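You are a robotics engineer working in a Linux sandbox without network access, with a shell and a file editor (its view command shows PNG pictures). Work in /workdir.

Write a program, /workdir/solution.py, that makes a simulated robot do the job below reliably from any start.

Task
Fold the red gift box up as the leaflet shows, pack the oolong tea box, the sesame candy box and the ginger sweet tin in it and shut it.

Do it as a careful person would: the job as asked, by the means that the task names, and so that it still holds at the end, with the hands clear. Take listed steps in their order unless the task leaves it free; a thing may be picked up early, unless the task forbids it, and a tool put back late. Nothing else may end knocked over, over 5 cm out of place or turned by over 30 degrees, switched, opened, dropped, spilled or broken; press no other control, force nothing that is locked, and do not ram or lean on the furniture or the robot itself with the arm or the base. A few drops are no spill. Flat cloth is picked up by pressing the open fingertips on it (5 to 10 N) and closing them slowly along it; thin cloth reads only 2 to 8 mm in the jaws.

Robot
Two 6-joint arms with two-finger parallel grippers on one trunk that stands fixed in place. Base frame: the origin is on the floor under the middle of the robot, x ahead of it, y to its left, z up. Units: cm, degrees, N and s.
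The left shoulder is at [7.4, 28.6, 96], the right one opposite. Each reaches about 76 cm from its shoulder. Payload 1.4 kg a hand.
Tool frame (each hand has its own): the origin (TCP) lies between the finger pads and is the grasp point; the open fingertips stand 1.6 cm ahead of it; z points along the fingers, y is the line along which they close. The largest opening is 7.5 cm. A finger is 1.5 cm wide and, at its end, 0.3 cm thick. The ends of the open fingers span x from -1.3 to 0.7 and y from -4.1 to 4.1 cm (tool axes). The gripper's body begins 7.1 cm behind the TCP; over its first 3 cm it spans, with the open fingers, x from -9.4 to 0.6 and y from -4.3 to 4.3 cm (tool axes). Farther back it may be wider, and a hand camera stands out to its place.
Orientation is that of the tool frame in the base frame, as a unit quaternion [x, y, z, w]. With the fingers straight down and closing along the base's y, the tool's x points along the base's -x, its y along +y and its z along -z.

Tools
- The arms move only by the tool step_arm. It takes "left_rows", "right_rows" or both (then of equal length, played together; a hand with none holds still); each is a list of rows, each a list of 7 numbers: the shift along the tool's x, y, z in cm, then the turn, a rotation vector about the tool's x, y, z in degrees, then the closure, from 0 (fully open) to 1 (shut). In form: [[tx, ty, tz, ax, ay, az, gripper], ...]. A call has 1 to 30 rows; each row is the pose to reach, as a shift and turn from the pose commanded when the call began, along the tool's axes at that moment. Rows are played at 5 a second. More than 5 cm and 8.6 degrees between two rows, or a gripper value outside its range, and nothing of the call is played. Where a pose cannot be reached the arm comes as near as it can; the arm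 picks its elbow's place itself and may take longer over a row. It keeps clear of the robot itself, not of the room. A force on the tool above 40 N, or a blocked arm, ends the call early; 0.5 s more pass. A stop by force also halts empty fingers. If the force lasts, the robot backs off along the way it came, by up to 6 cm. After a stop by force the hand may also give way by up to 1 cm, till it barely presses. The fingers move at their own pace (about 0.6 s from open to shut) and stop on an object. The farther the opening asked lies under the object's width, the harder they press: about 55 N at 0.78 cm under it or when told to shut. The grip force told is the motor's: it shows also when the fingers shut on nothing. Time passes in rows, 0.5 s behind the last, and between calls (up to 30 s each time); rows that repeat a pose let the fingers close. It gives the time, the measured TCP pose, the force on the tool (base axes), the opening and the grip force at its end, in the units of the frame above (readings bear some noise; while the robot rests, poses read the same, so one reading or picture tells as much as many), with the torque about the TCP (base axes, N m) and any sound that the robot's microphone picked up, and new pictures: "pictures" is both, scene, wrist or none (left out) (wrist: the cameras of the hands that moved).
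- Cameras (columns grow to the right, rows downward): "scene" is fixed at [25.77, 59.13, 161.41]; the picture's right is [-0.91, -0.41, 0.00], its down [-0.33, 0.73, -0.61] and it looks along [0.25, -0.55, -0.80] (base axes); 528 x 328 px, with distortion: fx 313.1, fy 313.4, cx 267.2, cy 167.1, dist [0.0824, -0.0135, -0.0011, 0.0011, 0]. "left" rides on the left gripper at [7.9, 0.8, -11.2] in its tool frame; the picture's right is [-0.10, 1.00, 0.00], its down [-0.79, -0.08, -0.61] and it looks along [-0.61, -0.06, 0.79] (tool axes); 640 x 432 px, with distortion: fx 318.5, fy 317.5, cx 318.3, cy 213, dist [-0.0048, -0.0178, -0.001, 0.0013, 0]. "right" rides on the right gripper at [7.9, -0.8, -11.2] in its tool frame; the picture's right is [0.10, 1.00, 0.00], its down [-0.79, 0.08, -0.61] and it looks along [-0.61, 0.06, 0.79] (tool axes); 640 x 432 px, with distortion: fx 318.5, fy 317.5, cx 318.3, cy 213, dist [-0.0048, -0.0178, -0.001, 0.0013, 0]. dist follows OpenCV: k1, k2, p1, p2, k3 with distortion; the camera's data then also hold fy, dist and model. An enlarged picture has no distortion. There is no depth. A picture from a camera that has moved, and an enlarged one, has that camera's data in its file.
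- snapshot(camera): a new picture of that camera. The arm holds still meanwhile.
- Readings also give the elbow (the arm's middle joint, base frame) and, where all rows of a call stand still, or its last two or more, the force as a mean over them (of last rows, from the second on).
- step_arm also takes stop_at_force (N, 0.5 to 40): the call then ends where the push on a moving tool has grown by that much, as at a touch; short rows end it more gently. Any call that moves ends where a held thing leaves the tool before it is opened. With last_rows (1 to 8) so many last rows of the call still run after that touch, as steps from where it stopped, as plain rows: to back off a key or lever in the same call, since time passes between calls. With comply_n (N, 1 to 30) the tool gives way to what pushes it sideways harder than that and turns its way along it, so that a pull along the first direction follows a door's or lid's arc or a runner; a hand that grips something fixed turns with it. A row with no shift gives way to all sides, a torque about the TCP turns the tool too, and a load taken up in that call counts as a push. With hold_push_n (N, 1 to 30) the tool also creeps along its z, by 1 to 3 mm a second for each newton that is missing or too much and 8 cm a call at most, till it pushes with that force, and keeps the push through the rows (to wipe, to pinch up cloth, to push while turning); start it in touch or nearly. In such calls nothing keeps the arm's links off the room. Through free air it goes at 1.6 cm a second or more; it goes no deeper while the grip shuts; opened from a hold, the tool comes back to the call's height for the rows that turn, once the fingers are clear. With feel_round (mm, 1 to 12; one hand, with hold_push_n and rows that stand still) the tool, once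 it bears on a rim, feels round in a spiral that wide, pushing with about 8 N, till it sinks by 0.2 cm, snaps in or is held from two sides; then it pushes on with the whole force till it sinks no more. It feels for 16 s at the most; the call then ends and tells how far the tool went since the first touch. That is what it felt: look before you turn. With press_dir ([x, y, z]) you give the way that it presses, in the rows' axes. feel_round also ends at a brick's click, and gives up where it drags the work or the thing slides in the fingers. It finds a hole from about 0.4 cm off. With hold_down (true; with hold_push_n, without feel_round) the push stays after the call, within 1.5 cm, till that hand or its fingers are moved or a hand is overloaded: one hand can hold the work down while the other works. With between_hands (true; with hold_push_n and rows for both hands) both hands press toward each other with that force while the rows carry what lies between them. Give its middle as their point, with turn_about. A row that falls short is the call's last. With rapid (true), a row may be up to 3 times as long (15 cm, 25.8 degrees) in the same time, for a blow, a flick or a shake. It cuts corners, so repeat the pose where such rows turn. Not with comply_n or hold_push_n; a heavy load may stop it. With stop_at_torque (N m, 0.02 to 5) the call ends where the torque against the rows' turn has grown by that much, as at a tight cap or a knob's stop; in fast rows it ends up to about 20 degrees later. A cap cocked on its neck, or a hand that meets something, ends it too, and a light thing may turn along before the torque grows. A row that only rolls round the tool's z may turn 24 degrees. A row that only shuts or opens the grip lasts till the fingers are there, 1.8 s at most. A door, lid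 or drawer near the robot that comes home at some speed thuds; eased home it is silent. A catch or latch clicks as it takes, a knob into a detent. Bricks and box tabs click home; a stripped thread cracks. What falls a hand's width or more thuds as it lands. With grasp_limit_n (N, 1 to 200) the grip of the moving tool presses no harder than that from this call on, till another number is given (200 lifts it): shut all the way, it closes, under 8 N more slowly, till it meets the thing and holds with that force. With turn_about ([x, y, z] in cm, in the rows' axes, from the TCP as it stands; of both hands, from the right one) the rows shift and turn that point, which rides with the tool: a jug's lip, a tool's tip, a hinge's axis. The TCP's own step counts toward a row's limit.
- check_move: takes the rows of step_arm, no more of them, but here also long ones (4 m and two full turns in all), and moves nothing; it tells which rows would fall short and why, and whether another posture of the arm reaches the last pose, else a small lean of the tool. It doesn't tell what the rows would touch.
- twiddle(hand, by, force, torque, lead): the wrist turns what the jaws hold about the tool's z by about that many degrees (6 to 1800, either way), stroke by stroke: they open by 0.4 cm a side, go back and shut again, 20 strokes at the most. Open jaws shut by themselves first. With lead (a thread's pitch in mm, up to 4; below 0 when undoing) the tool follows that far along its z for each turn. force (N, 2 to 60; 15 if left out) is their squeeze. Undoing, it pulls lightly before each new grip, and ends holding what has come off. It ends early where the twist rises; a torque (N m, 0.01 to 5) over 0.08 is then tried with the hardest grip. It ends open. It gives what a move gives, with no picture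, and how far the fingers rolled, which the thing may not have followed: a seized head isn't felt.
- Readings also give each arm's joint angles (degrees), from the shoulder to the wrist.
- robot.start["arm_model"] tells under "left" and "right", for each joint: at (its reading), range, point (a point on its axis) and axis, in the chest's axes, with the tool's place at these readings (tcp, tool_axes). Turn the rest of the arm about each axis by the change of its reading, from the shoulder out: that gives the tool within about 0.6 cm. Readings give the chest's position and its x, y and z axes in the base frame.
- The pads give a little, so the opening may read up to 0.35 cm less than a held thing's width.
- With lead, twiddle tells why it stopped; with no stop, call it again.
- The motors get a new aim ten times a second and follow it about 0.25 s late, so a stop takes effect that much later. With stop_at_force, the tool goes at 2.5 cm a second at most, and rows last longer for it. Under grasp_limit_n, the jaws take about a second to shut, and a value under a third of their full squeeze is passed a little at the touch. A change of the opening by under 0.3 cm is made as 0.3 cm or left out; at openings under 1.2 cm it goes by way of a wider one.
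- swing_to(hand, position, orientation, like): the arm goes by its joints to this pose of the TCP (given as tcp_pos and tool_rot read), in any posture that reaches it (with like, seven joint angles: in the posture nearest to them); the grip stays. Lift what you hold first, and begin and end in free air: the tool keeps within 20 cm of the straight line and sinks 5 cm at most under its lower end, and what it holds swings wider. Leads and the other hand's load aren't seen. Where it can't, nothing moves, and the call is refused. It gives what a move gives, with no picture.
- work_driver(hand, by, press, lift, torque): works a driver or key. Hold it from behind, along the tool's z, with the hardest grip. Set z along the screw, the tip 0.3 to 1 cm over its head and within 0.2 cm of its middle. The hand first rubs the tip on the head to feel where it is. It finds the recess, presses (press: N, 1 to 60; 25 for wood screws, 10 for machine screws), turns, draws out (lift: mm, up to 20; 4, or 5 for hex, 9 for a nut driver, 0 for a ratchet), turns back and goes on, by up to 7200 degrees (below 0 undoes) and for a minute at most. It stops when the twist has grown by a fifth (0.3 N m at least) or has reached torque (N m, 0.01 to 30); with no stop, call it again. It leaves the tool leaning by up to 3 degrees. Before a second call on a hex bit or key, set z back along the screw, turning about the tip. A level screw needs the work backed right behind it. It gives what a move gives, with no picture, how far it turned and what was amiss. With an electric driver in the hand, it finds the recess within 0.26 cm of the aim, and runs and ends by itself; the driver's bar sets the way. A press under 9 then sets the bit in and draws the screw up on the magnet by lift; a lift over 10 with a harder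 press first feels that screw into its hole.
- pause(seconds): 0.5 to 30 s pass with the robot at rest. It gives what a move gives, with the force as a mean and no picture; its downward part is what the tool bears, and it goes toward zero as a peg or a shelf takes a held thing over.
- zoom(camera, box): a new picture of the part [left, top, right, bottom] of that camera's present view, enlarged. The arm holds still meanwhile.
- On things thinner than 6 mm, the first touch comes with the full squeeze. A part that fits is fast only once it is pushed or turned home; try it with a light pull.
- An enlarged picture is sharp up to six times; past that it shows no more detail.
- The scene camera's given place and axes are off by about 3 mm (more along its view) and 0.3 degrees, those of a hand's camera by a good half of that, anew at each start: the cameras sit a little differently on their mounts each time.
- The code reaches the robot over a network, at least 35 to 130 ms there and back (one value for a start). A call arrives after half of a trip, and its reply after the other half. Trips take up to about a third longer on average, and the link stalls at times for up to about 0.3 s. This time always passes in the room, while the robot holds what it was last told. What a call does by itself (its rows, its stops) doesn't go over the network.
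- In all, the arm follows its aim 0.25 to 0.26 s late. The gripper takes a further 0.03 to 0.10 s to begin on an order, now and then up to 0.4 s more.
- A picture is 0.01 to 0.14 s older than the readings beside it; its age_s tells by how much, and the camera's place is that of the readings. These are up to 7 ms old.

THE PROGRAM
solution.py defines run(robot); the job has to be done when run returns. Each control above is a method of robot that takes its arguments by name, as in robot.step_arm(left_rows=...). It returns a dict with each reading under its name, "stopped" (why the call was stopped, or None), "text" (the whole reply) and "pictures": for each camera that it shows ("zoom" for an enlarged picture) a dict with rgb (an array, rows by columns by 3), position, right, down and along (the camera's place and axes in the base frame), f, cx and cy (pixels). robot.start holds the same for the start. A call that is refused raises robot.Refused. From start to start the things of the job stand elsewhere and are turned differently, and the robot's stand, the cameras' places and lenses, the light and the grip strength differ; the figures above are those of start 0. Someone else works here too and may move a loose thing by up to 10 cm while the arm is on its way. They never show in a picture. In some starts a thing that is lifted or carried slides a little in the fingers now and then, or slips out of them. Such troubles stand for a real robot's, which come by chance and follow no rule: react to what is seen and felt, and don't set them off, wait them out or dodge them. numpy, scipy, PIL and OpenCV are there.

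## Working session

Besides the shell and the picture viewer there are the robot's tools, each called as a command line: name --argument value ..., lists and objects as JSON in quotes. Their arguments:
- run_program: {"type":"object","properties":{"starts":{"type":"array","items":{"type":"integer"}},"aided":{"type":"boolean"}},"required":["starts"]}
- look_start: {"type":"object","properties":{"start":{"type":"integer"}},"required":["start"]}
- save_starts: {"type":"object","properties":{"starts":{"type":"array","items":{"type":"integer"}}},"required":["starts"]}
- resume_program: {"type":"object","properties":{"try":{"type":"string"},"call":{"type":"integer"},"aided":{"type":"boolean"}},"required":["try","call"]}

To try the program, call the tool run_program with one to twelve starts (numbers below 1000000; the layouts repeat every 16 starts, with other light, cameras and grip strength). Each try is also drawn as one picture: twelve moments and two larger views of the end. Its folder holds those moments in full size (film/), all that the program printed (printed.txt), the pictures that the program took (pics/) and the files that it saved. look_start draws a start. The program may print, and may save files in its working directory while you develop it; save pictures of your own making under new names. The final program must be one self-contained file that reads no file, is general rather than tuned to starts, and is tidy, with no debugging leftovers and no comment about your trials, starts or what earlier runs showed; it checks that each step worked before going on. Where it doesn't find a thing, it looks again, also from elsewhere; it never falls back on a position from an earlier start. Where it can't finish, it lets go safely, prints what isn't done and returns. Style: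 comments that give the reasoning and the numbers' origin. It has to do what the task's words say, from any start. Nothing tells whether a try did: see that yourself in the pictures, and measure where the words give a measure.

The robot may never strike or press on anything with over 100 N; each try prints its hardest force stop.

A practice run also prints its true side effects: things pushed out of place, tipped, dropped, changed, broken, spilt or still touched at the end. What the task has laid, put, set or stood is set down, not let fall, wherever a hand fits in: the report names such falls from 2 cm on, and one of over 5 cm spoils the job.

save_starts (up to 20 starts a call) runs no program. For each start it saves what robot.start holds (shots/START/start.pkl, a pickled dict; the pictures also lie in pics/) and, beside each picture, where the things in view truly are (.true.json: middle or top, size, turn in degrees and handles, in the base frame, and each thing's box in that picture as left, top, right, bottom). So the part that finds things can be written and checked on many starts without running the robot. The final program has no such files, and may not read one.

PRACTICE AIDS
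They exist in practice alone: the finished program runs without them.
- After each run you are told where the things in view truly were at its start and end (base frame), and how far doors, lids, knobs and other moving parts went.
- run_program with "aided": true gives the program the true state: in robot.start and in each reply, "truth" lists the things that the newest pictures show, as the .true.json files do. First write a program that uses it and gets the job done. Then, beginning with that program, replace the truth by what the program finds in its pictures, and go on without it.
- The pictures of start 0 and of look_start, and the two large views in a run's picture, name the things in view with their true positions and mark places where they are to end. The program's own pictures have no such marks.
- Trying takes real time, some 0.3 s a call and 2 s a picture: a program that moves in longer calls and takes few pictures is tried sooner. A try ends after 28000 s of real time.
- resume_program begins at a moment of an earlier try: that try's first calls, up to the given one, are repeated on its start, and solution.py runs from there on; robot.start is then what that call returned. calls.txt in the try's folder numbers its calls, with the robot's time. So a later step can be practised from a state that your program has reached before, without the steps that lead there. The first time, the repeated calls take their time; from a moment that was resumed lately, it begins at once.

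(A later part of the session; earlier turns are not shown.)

View /workdir/v.png

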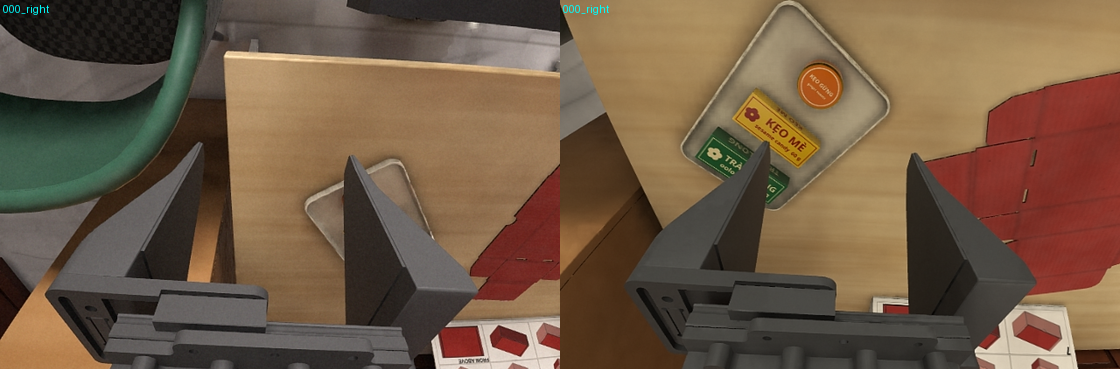

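```bash
cd /workdir; ls; wc -l *.py
```

```text
__pycache__
all_scene.png
arm0.py
body.pkl
box.py
c1.py
coll.py
core.py
d1.py
d2.py
dump.py
e1.py
e10.py
e11.py
e12.py
e13.py
e14.py
e15.py
e16.py
e17.py
e18.py
e19.py
e2.py
e20.py
e21.py
e22.py
e3.py
e4.py
e5.py
e6.py
e7.py
e8.py
e9.py
f1.py
f2.py
f3.py
f4.py
f5.py
fake.py
geo.py
kin.py
last.sh
lay.py
leaf_all.png
lg.sh
lib0.py
mk.sh
model0.py
mos.py
p1.py
p10.py
p11.py
p12.py
p13.py
p14.py
p2.py
p3.py
p4.py
p5.py
p6.py
p7.py
p8.py
p9.py
pics
pl.py
plan.py
probe1.pkl
probe2.pkl
rect.png
rect.py
runs
shots
solution.py
start0
t1.py
t2.py
t3.py
t4.py
top.py
v.png
vis.py
     1 arm0.py
    31 box.py
    14 c1.py
    43 coll.py
   266 core.py
     7 d1.py
     7 d2.py
     7 dump.py
    17 e1.py
     4 e10.py
     5 e11.py
     3 e12.py
     6 e13.py
     3 e14.py
     8 e15.py
     2 e16.py
     6 e17.py
     2 e18.py
     3 e19.py
    15 e2.py
     4 e20.py
     5 e21.py
     4 e22.py
    17 e3.py
    22 e4.py
    27 e5.py
    37 e6.py
    28 e7.py
    24 e8.py
    39 e9.py
    28 f1.py
    48 f2.py
    58 f3.py
    56 f4.py
    41 f5.py
    41 fake.py
    18 geo.py
    43 kin.py
    11 lay.py
   188 lib0.py
    12 model0.py
     9 mos.py
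     7 p1.py
    11 p10.py
    12 p11.py
    12 p12.py
    14 p13.py
    17 p14.py
    10 p2.py
    12 p3.py
    17 p4.py
     7 p5.py
    13 p6.py
     7 p7.py
    11 p8.py
    14 p9.py
    47 pl.py
    44 plan.py
    20 rect.py
   647 solution.py
    37 t1.py
     9 t2.py
     9 t3.py
    19 t4.py
    16 top.py
   145 vis.py
  2367 total
```

```bash
cd /workdir; cat arm0.py | head -30; cat core.py
```

```text
ARM0={'left': {'at': [43.65, 16.61, 0.0, 78.69, 84.42, 89.61, 43.48], 'range': [[-148.0, 173.0], [-88.0, 118.0], [0.0, 0.0], [2.0, 175.0], [-88.0, 88.0], [2.0, 178.0], [-118.0, 118.0]], 'point': [[6.0, 30.0, -4.09], [7.45, 28.62, 0.0], [7.45, 28.62, 0.0], [12.91, 23.41, 25.3], [30.96, 6.19, 29.01], [33.85, 3.44, 21.63], [30.99, 6.13, 18.08]], 'axis': [[0.0, 0.0, -1.0], [0.6902, 0.7236, 0.0], [0.0, 0.0, 0.0], [0.6902, 0.7236, 0.0], [0.6902, 0.7236, 0.0], [0.7236, -0.6902, 0.0049], [0.0011, 0.0083, 1.0]], 'slides': [False, False, False, False, False, False, False], 'tcp': [26.57, 6.04, 4.98], 'tool_axes': [[-1.0, 0.0029, 0.0011], [0.0029, 1.0, -0.0083], [-0.0011, -0.0083, -1.0]]}, 'right': {'at': [-45.22, 3.56, 0.0, 102.3, 73.73, 90.54, -45.15], 'range': [[-148.0, 173.0], [-88.0, 118.0], [0.0, 0.0], [2.0, 175.0], [-88.0, 88.0], [2.0, 178.0], [-118.0, 118.0]], 'point': [[6.0, -30.0, -4.09], [7.41, -31.42, 0.0], [7.41, -31.42, 0.0], [8.57, -32.58, 26.35], [26.32, -50.47, 25.42], [29.14, -53.32, 18.05], [26.35, -50.55, 14.49]], 'axis': [[0.0, 0.0, 1.0], [0.7098, 0.7044, 0.0], [0.0, 0.0, 0.0], [0.7098, 0.7044, 0.0], [0.7098, 0.7044, 0.0], [-0.7044, 0.7098, -0.0071], [-0.0017, -0.0117, -0.9999]], 'slides': [False, False, False, False, False, False, False], 'tcp': [21.93, -50.7, 1.4], 'tool_axes': [[-1.0, 0.0013, 0.0017], [0.0013, 0.9999, -0.0117], [-0.0017, -0.0117, -0.9999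]]}}
import numpy as np,pickle,cv2
from scipy.spatial.transform import Rotation as Rot
np.set_printoptions(precision=2,suppress=True,linewidth=200)
STATES=open('states.pkl','wb');LOG=open('log.txt','w')
def log(*a): print(*a,file=LOG,flush=True)
def rot(axis,deg):
    x,y,z=np.asarray(axis,float)/np.linalg.norm(axis);t=np.radians(deg);K=np.array([[0,-z,y],[z,0,-x],[-y,x,0]])
    return np.eye(3)+np.sin(t)*K+(1-np.cos(t))*K@K
def rv(R): return np.degrees(Rot.from_matrix(R).as_rotvec())
def vr(v): return rot(v,np.linalg.norm(v)) if np.any(v) else np.eye(3)
def sin(a):return np.sin(np.radians(a))
def cos(a):return np.cos(np.radians(a))
def V(*a):return np.array(a,float)
RX,RY,RZ=(lambda a:rot((1,0,0),a)),(lambda a:rot((0,1,0),a)),(lambda a:rot((0,0,1),a))
DOWN=np.diag([-1.,1,-1])
def ori(az,tilt,xaz):return rot((sin(az),-cos(az),0),tilt)@RZ(xaz-180)@DOWN
def fing(R,d,g=0):return V(0,-np.sign(R[:,1]@d)*(3.75*(1-g)+.05),1.6)
TIP=V(0,0,1.6);KP=V(80,80,80,10,10,10);SIDES={'left':1,'right':-1};OTHER={'left':'right','right':'left'}
class Arm:
    J=[0,1,3,4,5,6]
    def __init__(s,start,h):
        m=start.get('arm_model',ARM0)[h]; c=np.array(start['chest position']);s.side=SIDES[h]
        s.at=np.array(m['at'])[s.J]; s.rng=np.array(m['range'])[s.J]
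        s.pt=np.array(m['point'])[s.J]+c; s.ax=np.array(m['axis'])[s.J]
        s.tcp=np.array(m['tcp'])+c; s.R0=Rot.from_matrix(np.array(m['tool_axes']).T).as_matrix()
    def fk(s,q,full=False):
        R=np.eye(3);t=np.zeros(3);P=[];A=[]
        for i in range(6):
            P.append(R@s.pt[i]+t);A.append(R@s.ax[i])
            Ri=rot(s.ax[i],q[i]-s.at[i]); t=t+R@(s.pt[i]-Ri@s.pt[i]); R=R@Ri
        p=R@s.tcp+t
        return (p,R@s.R0,np.array(P),np.array(A)) if full else (p,R@s.R0)
    def ik(s,p,R,q0,it=40):
        q=np.array(q0,float)
        for _ in range(it):
            pp,RR,P,A=s.fk(q,True)
            e=np.r_[p-pp,20*Rot.from_matrix(R@RR.T).as_rotvec()]
            if np.abs(e).max()<1e-2:break
            Jm=np.r_[np.cross(A,pp-P).T,20*A.T]
            d=np.degrees(Jm.T@np.linalg.solve(Jm@Jm.T+1.0*np.eye(6),e))
            q=np.clip(q+d*min(1,25/np.abs(d).max()),s.rng[:,0],s.rng[:,1])
        return q,np.linalg.norm(e)
    def solve(s,p,R):
        w=p+R@[-4.4,0,-16.6];az=np.degrees(np.arctan2(w[1]-s.pt[0][1],w[0]-s.pt[0][0]))*s.ax[0][2];best=None
        for j7 in(0,80,-80):
            q,e=s.ik(p,R,[az,30,80,50,90,j7],25)
            if best is None or e<best[1]:best=(q,e)
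            if e<.03:break
        return best
    def spheres(s,q,g):
        p,R,P,A=s.fk(q,True);w=3.75*(1-g);H=[]
        for k in(1,-1):
            H+=[(.1,k*(w+.2),1.2,.45),(-.2,k*(w+.4),0,.8),(0,k*(w+.7),-1.8,1),(-2,k*(w+.5),-1.8,1),(0,k*(w+1.1),-4,1.2),(-2.5,k*(w+1),-4,1.2),(-5.3,k*(w+1),-4.2,1.2),(-8.2,k*(w+1),-4.9,1.1),(-8.2,k*(w+1),-7,1.1),(0,k*(w+1),-6,1.1)]
        H+=[(x,y,-6.8,1.5) for x in(-8,-4.2,-.3) for y in(-2.8,0,2.8)]+[(-4.4,0,z,3) for z in(-10,-13,-16,-18.5)]
        H=np.array(H+[(8,.8*s.side,-12.3,1.8),(5,.5*s.side,-12.5,.7),(3,.3*s.side,-12.5,.7),(1,0,-12.5,.7)]);C=[np.c_[H[:,:3]@R.T+p,H[:,3]]]
        j6=p+R@[-4.4,0,-16.6];o=A[4]*np.sign((P[4]-j6)@A[4])
        C.append([[*(j6+o*k),3.1] for k in(5.5,7.8)])
        C.append([[*(P[3]+A[3]*k),3.2] for k in(-1.5,1.5)])
        up=np.cross(A[3],P[3]-P[2]);up*=np.sign(up[2])/np.linalg.norm(up)
        C.append([[*(P[2]+(P[3]-P[2])*t+up*4*(1-t)),3.3] for t in np.linspace(0,.85,7)])
        C.append([[*(P[1]+(P[2]-P[1])*t),3.5] for t in np.linspace(.3,1,6)])
        return np.vstack(C)
def gap(S,T):return (np.linalg.norm(S[:,None,:3]-T[None,:,:3],axis=2)-S[:,None,3]-T[None,:,3]).min()
def bodygap(S):
    S=S[:-6]
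    return min((np.sqrt(np.maximum(S[:,0]-a,0)**2+np.maximum(z0-S[:,2],S[:,2]-z1)**2+np.maximum(np.abs(S[:,1])-w,0)**2)-S[:,3]).min() for a,z0,z1,w in((20.14,88.73,86.76,45.49),(24.64,85.34,82.81,48.4)))
def panel_gap(F,S,skip=()):
    best=(9,'')
    for k,(R,t) in F.items():
        if k in skip or (abs(R[2,2])>.995 and t[2]<74.5):continue
        P=POLY[k];L=(S[:,:3]-t)@R;E=np.roll(P,-1,0)-P;D=L[:,None,:2]-P
        u=np.clip((D*E).sum(2)/(E*E).sum(1),0,1);d=np.linalg.norm(D-u[...,None]*E,axis=2).min(1)
        inside=(E[:,0]*D[...,1]-E[:,1]*D[...,0]>=0).all(1);d=np.hypot(np.where(inside,0,d),L[:,2])-.15-S[:,3]
        if d.min()<best[0]:best=(d.min(),'%s/%d'%(k,d.argmin()))
    return best
class Goal:
    """where the TCP truly is to be, the closure, and the force with which the fingertip is to press"""
    def __init__(s,p,R,g=None,F=None,raw=False):s.p,s.R,s.g,s.F,s.raw=np.array(p,float),R,g,F,raw;s.on=TIP
class Bot:
    def __init__(s,robot):
        s.rb=robot; s.r=robot.start; s.cmd={};s.g={};s.last={};s.truth={};s.dq={h:np.zeros(6) for h in SIDES};s.trim={h:np.zeros(6) for h in SIDES};s.box=Box([0,0,0]);s.dry=type(robot).__name__=='Fake';s.tray=None
        for h in SIDES:s.cmd[h]=s.read(h); s.g[h]=float(np.clip(1-s.r[h+'_width']/7.5,0,1))
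        s.note(s.r); s.arm={h:Arm(s.r,h) for h in SIDES}; s.scene=s.r['pictures'].get('scene');s.db=[]
        if s.dry:robot.bot=s
    def q(s,h): return np.array(s.r[h+'_joint angles'])[Arm.J]
    def note(s,r):
        for t in r.get('truth',[]) or []:s.truth[t['name'].replace('red gift box ','')]=dict(t,t=s.r['t'])
    def sync(s):
        if s.dry and getattr(s,'synced',0):return s.box
        s.synced=1
        if 'sesame candy box' in s.truth and s.truth['sesame candy box']['centre'][2]>75.25:t=s.truth['sesame candy box'];s.tray=V(*t['centre'][:2],t['yaw'])
        b=s.truth['red gift box'];s.box=Box([*b['centre'][:2],b['yaw']],{k:s.truth[k]['now'] for k in HINGES if k in s.truth});return s.box
    def read(s,h): return np.array(s.r[h+'_tcp_pos']),Rot.from_quat(s.r[h+'_tool_rot']).as_matrix()
    def pose(s,h):
        if s.dry and h in s.last:return s.last[h].p,s.last[h].R
        p,R=s.read(h);e=s.jac(h)@s.dq[h];return p+e[:3],vr(e[3:])@R
    def jac(s,h):
        p,R,P,A=s.arm[h].fk(s.q(h),True);return np.r_[np.cross(A,p-P).T*np.pi/180,A.T]
    def tip(s,h,off=TIP):
        p,R=s.pose(h);return s.box.R.T@(p+R@off-s.box.c)
    def force(s,h): return s.box.R.T@s.r[h+'_force']
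    def at(s,tip,R,g=None,off=TIP,F=None):
        B=s.box.R;return Goal(s.box.c+B@(np.array(tip,float)-R@off),B@R,g,None if F is None else B@np.array(F,float))
    def aim(s,h,w):
        if w.raw:return w.p,w.R
        a=s.arm[h];q,e=a.ik(w.p,w.R,s.q(h),12)
        if e>.1:q=a.solve(w.p,w.R)[0]
        p1,R1,P,A=a.fk(q,True);q=q-s.dq[h]+s.trim[h]
        if w.F is not None:q=q+np.degrees(np.cross(A,p1+R1@w.on-P)@w.F/100/KP)
        p2,R2=a.fk(q)
        return w.p+p2-p1,R2@R1.T@w.R
    def rows(s,h,goals,v,w):
        p,R=s.cmd[h];g=s.g[h];out=[]
        for goal in goals:
            s.last[h]=goal;p1,R1=s.aim(h,goal);g=g if goal.g is None else goal.g
            d=rv(R.T@R1);n=max(1,int(np.ceil(max(np.linalg.norm(p1-p)/v,np.linalg.norm(d)/w))))
            out+=[(p+(p1-p)*i/n,R@vr(d*i/n),g) for i in range(1,n+1)];p,R=p1,R1
        return out
    def go(s,left=None,right=None,v=3.,w=8.,tag='',**kw):
        P={h:s.rows(h,x,v,w) for h,x in(('left',left),('right',right)) if x is not None}
        for h in P:
            q=s.q(h);told=0;a=s.arm[h]
            for i,(p,R,g) in enumerate(P[h]):
                q,e=a.ik(p,R,q)
                if e>.1:
                    told or e<.6 or log('  UNREACH',tag,h,i,p,'e',round(e,2),q.round(0));told=1;P[h][i]=(*a.fk(np.clip(q,a.rng[:,0]+1,a.rng[:,1]-1)),g)
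            p0,R0=s.cmd[h];out=[]
            for p,R,g in P[h]:
                d=rv(R0.T@R);n=int(max(np.linalg.norm(p-p0)/4.9,np.linalg.norm(d)/8.5))+1
                out+=[(p0+(p-p0)*i/n,R0@vr(d*i/n),g) for i in range(1,n+1)];p0,R0=p,R
            P[h]=out
        n=max(len(x) for x in P.values())
        for h in P:P[h]+=[P[h][-1]]*(n-len(P[h]))
        pic=kw.pop('pictures',None)
        for k in range(0,n,30):
            a=dict(kw)
            for h in P:
                p0,R0=s.cmd[h]
                a[h+'_rows']=[[*map(float,R0.T@(p-p0)),*map(float,rv(R0.T@R)),float(g)] for p,R,g in P[h][k:k+30]]
            if pic and k+30>=n:a['pictures']=pic
            s.r=s.rb.step_arm(**a);s.note(s.r)
            for h in P:
                p,R,g=P[h][k:k+30][-1];s.cmd[h]=(p,R);s.g[h]=g
            if s.r['stopped']:
                log('  STOP',tag,s.r['stopped'])
                for h in SIDES:s.cmd[h]=s.read(h)
                if 'limit' in s.r['stopped']:s.snap('scene');s.ang();raise SystemExit
                break
        for h in P if tag else ():log(tag,'t',s.r['t'],h[0],'tip',s.tip(h),'F',s.force(h).round(0),'w',s.r[h+'_width'])
        extra=[l[:200] for l in s.r['text'].split('\n') if l and not l.startswith(('stops so far','left_','right_','chest','t:','left joints','right joints','stopped'))]
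        if extra: log('   ',s.r['t'],extra)
        if 'out of reach' in s.r['text']:
            for h in P:s.cmd[h]=s.read(h)
        pickle.dump((s.r['t'],s.cmd,s.g,s.truth,s.dq,s.trim),STATES);STATES.flush()
        r=s.r
        for h in SIDES:
            if r['stopped'] and h not in P and h in s.last and s.last[h].F is not None and tag!='again':s.do(h,s.last[h],v=1.5,tag='again')
        return r
    def do(s,h,*goals,**kw):return s.go(**{h:list(goals)},**kw)
    def track(s,h,*goals,gain=.7,along=None,**kw):
        for w in goals:
            s.do(h,w,**kw);p,R=s.pose(h);e=np.r_[w.p-p,rv(w.R@R.T)];J=s.jac(h)
            if along is not None:
                n=w.F/np.linalg.norm(w.F) if along is True else s.box.R@along;e[:3]-=n*(n@(w.p+w.R@TIP-p-R@TIP))
            W=np.diag([1,1,1,.35,.35,.35]);J=W@J;lim=V(2.5,2.5,2.5,9,9,5)
            s.trim[h]=np.clip(s.trim[h]+gain*J.T@np.linalg.solve(J@J.T+.002*np.eye(6),W@e),-lim,lim)
    def relax(s,h):s.trim[h]=np.zeros(6)
    def path(s,h,goal):
        s.relax(h)
        a=s.arm[h];q0=a.ik(*s.cmd[h],s.q(h))[0];q1,e=a.solve(*s.aim(h,goal))
        if e>.1: log('  FLY UNREACH',h,e,q1.round(0));q1=np.clip(q1,a.rng[:,0]+1,a.rng[:,1]-1)
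        n=int(np.abs(q1-q0).max()/5)+1
        return [Goal(*a.fk(q0+(q1-q0)*i/n),goal.g,raw=True) for i in range(1,n+1)]
    def room(s,h,q,g,other):
        S=s.arm[h].spheres(q,g);low=S[:,2]-S[:,3]-74.3
        if s.tray is not None:
            d=np.maximum(np.abs((S[:,:2]-s.tray[:2])@RZ(s.tray[2])[:2,:2])-[8,12],0);low=np.minimum(low,np.hypot(np.linalg.norm(d,axis=1),np.maximum(S[:,2]-77,0))-S[:,3])
        return min(panel_gap(s.panels,S)[0],gap(S,other)-.5,bodygap(S)+1.5,low.min(),q[2]/6-1.5)
    def travel(s,h,goal,want=2.5):
        s.relax(h);s.sync();a=s.arm[h];o=OTHER[h];g=s.g[h] if goal.g is None else goal.g;s.panels=s.box.frames()
        other=np.vstack([s.arm[o].spheres(q,s.g[o]) for q in(s.q(o),s.arm[o].ik(*s.cmd[o],s.q(o))[0])])
        q0=a.ik(*s.cmd[h],s.q(h))[0];q1,e=a.solve(*s.aim(h,goal));lo,hi=a.rng[:,0]+5,a.rng[:,1]-5
        if e>.1:log('  FLY UNREACH',h,e,q1.round(0));q1=np.clip(q1,lo,hi)
        ends=[(a.fk(q)[0],s.room(h,q+s.dq[h],g,other)) for q in(q0,q1)]
        def dense(Q):return [u+(v-u)*t for u,v in zip(Q,Q[1:]) for n in[int(np.abs(v-u).max()/4)+1] for t in np.arange(1,n+1)/n]
        def score(Q,floor):
            worst=0;Q=dense(Q)
            for q in Q[::5]+Q:
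                need=min([want]+[c-.3+.2*np.linalg.norm(a.fk(q)[0]-p) for p,c in ends]);worst=min(worst,s.room(h,q+s.dq[h],g,other)-need)
                if worst<floor:break
            return worst
        def raised(q,dz,back):p,R=a.fk(q);return np.clip(a.ik(p+[0,0,dz]-back*R[:,2],R,q,8)[0],lo,hi)
        routes=[[]]+[[raised(q0,dz,k),raised(q1,dz,k)] for dz,k in((5,0),(0,5),(12,0),(8,6),(22,0),(32,0))];rng=np.random.default_rng(0);best=(-99,None)
        for i in range(250):
            via=routes[i] if i<len(routes) else [np.clip(q+rng.normal(size=6)*rng.choice([4,10,20]),lo,hi) for q in(best[1] if i%2 and best[1] else routes[1+i//2%6])]
            v=score([q0,*via,q1],best[0])
            if v>best[0]:best=(v,via)
            if v>=0:break
        if i>6 or best[0]<0:log('  travel',h,i,round(best[0],1),[round(c,1) for p,c in ends])
        r=s.go(**{h:[Goal(*a.fk(q),goal.g,raw=True) for q in dense([q0,*best[1],q1])]});s.last[h]=goal;return r
    def fly(s,**goals):
        for h,w in goals.items():s.travel(h,w)
    def fly2(s,**goals):return s.go(**{h:s.path(h,w) for h,w in goals.items()})
    def park(s,*hands,z=96):s.fly(**{h:Goal([32,38 if h=='left' else -30,z],DOWN) for h in hands})
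    def wait(s,t):
        while t>0:s.r=s.rb.pause(seconds=min(t,30));t-=30
    def snap(s,cam):
        r=s.rb.snapshot(camera=cam);s.note(r);return r['pictures'][cam]
    def look(s,h,pic=None,show=None,tag=''):
        pic=pic or s.snap(h);box=s.sync()
        if s.dry:return
        J=s.jac(h);v=View(pic,s.read(h)[0],J@s.dq[h],(.5,1.5));refine(box,[v],reaches=(36,24,16,10,6,4,3,3))
        if tag or v.hits<50:log('  reg',tag,h[0],v.hits,'/',len(v.info[0]),(v.err-v.err0).round(1),'sd',v.sd[:3])
        s.db.append(dict(pic=pic,h=h,r={k:x for k,x in s.r.items() if k not in('pictures','truth')},truth=dict(s.truth),tag=tag))
        if v.hits>30:s.dq[h]=s.dq[h]+J.T@np.linalg.solve(J@J.T+np.diag([.003]*3+[.03]*3),v.err-v.err0)
        if show:cv2.imwrite(show+'.png',overlay(box,v)[...,::-1])
    def zoom(s,P,half):
        c=s.scene=s.scene or s.snap('scene');P=s.box.c+s.box.R@np.array(P,float);u,v=project(c,P);k=c['f']*half/((P-c['position'])@c['along'])
        r=s.rb.zoom(camera='scene',box=[max(0,int(u-k*1.6)),max(0,int(v-k)),min(528,int(u+k*1.6)),min(328,int(v+k))]);s.note(r)
        return r['pictures']['zoom']
    def A(s,*k):return [round(s.box.ang[x] if s.dry else s.truth[x]['now']) for x in k]
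    def guess(s,d):
        if s.dry:s.box.ang.update(d)
    def ang(s,tag=''):
        b=s.truth['red gift box'];t=s.r['t']
        log('   BOX',tag,t,b['centre'],b['yaw'],b.get('tilt'),' '.join('%s%s=%.0f'%('' if x['t']>=t-.6 else '~',k.replace('left ','L').replace('right ','R').replace(' wall','').replace(' ',''),x['now']) for k,x in s.truth.items() if 'now' in x and abs(x['now'])>1.5))
    def save(s,name):
        pickle.dump((s.r['t'],s.cmd,s.g,s.truth,s.dq),open(name+'.pkl','wb'));log('SAVED',name,'t',s.r['t'])
    def dump(s):pickle.dump(s.db,open('db.pkl','wb'))
def load(robot,path):
    b=Bot(robot)
    if '/' not in path:
        f=open('/workdir/runs/'+path+'/states.pkl','rb')
        while f.peek(1):
            x=pickle.load(f)
            if x[0]<b.r['t']+.05:t,b.cmd,b.g,tr,b.dq,b.trim=x
        b.truth={**tr,**b.truth};b.sync();log('resume',t,b.r['t']);return b
    t,b.cmd,b.g,tr,b.dq=pickle.load(open('/workdir/runs/'+path+'.pkl','rb'));b.truth={**tr,**b.truth};b.sync();log('resume',t,b.r['t']);return b
BASE={'left':V(6,30),'right':V(6,-30)}
def natural(h,xy):
    d=xy-BASE[h];az=np.degrees(np.arctan2(d[1],d[0]));return ori(az,np.clip((np.linalg.norm(d)-36)*1.4,0,35),az+180)
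def drag(b,goal,edge=20,N=6,mu=.45,G=None):
    if G is None:G=np.array([(x,y) for x in np.arange(-22,22.1,2) for y in np.arange(-11,30,2) if (abs(y)<4.5 and not 8<abs(x)<11) or (abs(x)<8.5) or (abs(x)<14.5 and (8<abs(y)<12 or 18<y<22))])
    if b.dry:b.sync().pose[:]=goal;return
    for it in range(8):
        b.snap('scene');p0=b.sync().pose.copy();d=np.array(goal)-p0;log('drag',p0)
        if np.abs(d[:2]).max()<1 and abs(d[2])<3:return
        for f in(1,.7,.5,.35,.2):
            path=[p0+d*f*t for t in np.linspace(0,1,max(2,int(max(abs(d[2])*f/5,np.hypot(*d[:2])*f/2))+1))]
            W=np.array([G@RZ(p[2])[:2,:2].T+p[:2] for p in path])
            r={h:np.linalg.norm(W-BASE[h],axis=2).max(0) for h in BASE};ok=W[...,0].min(0)>max(28,edge+2)
            sep=(W[:,:,None,1]-W[:,None,:,1]).min(0)
            cost=np.maximum(r['left']-42,0)[:,None]+np.maximum(r['right']-42,0)[None]+np.maximum(26-sep,0)+.02*np.abs(G).sum(1)[:,None]+.02*np.abs(G).sum(1)[None]
            cost[~((ok&(r['left']<55))[:,None]&(ok&(r['right']<57))[None]&(sep>17))]=1e9
            i,j=np.unravel_index(cost.argmin(),cost.shape)
            if cost[i,j]<1e8:break
        else:log('no stroke');return
        T={'left':W[:,i],'right':W[:,j]}
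        def wp(h,xy,z,F=None):
            R=natural(h,xy);return Goal(V(*xy,74.3+z)-R@TIP,R,1,F)
        b.fly2(**{h:wp(h,T[h][0],4) for h in T})
        b.go(**{h:[wp(h,T[h][0],.2),wp(h,T[h][0],.2,V(0,0,-N))] for h in T},v=1.5)
        def F(h,k):
            v=T[h][k]-T[h][k-1];return V(*(v/max(np.linalg.norm(v),.3)*mu*N),-N)
        b.go(**{h:[wp(h,T[h][k],.2,F(h,k)) for k in range(1,len(path))] for h in T},v=4)
        b.go(**{h:[wp(h,T[h][-1],.2,V(0,0,-N/2)),wp(h,T[h][-1],1),wp(h,T[h][-1],8)] for h in T},v=3)
```

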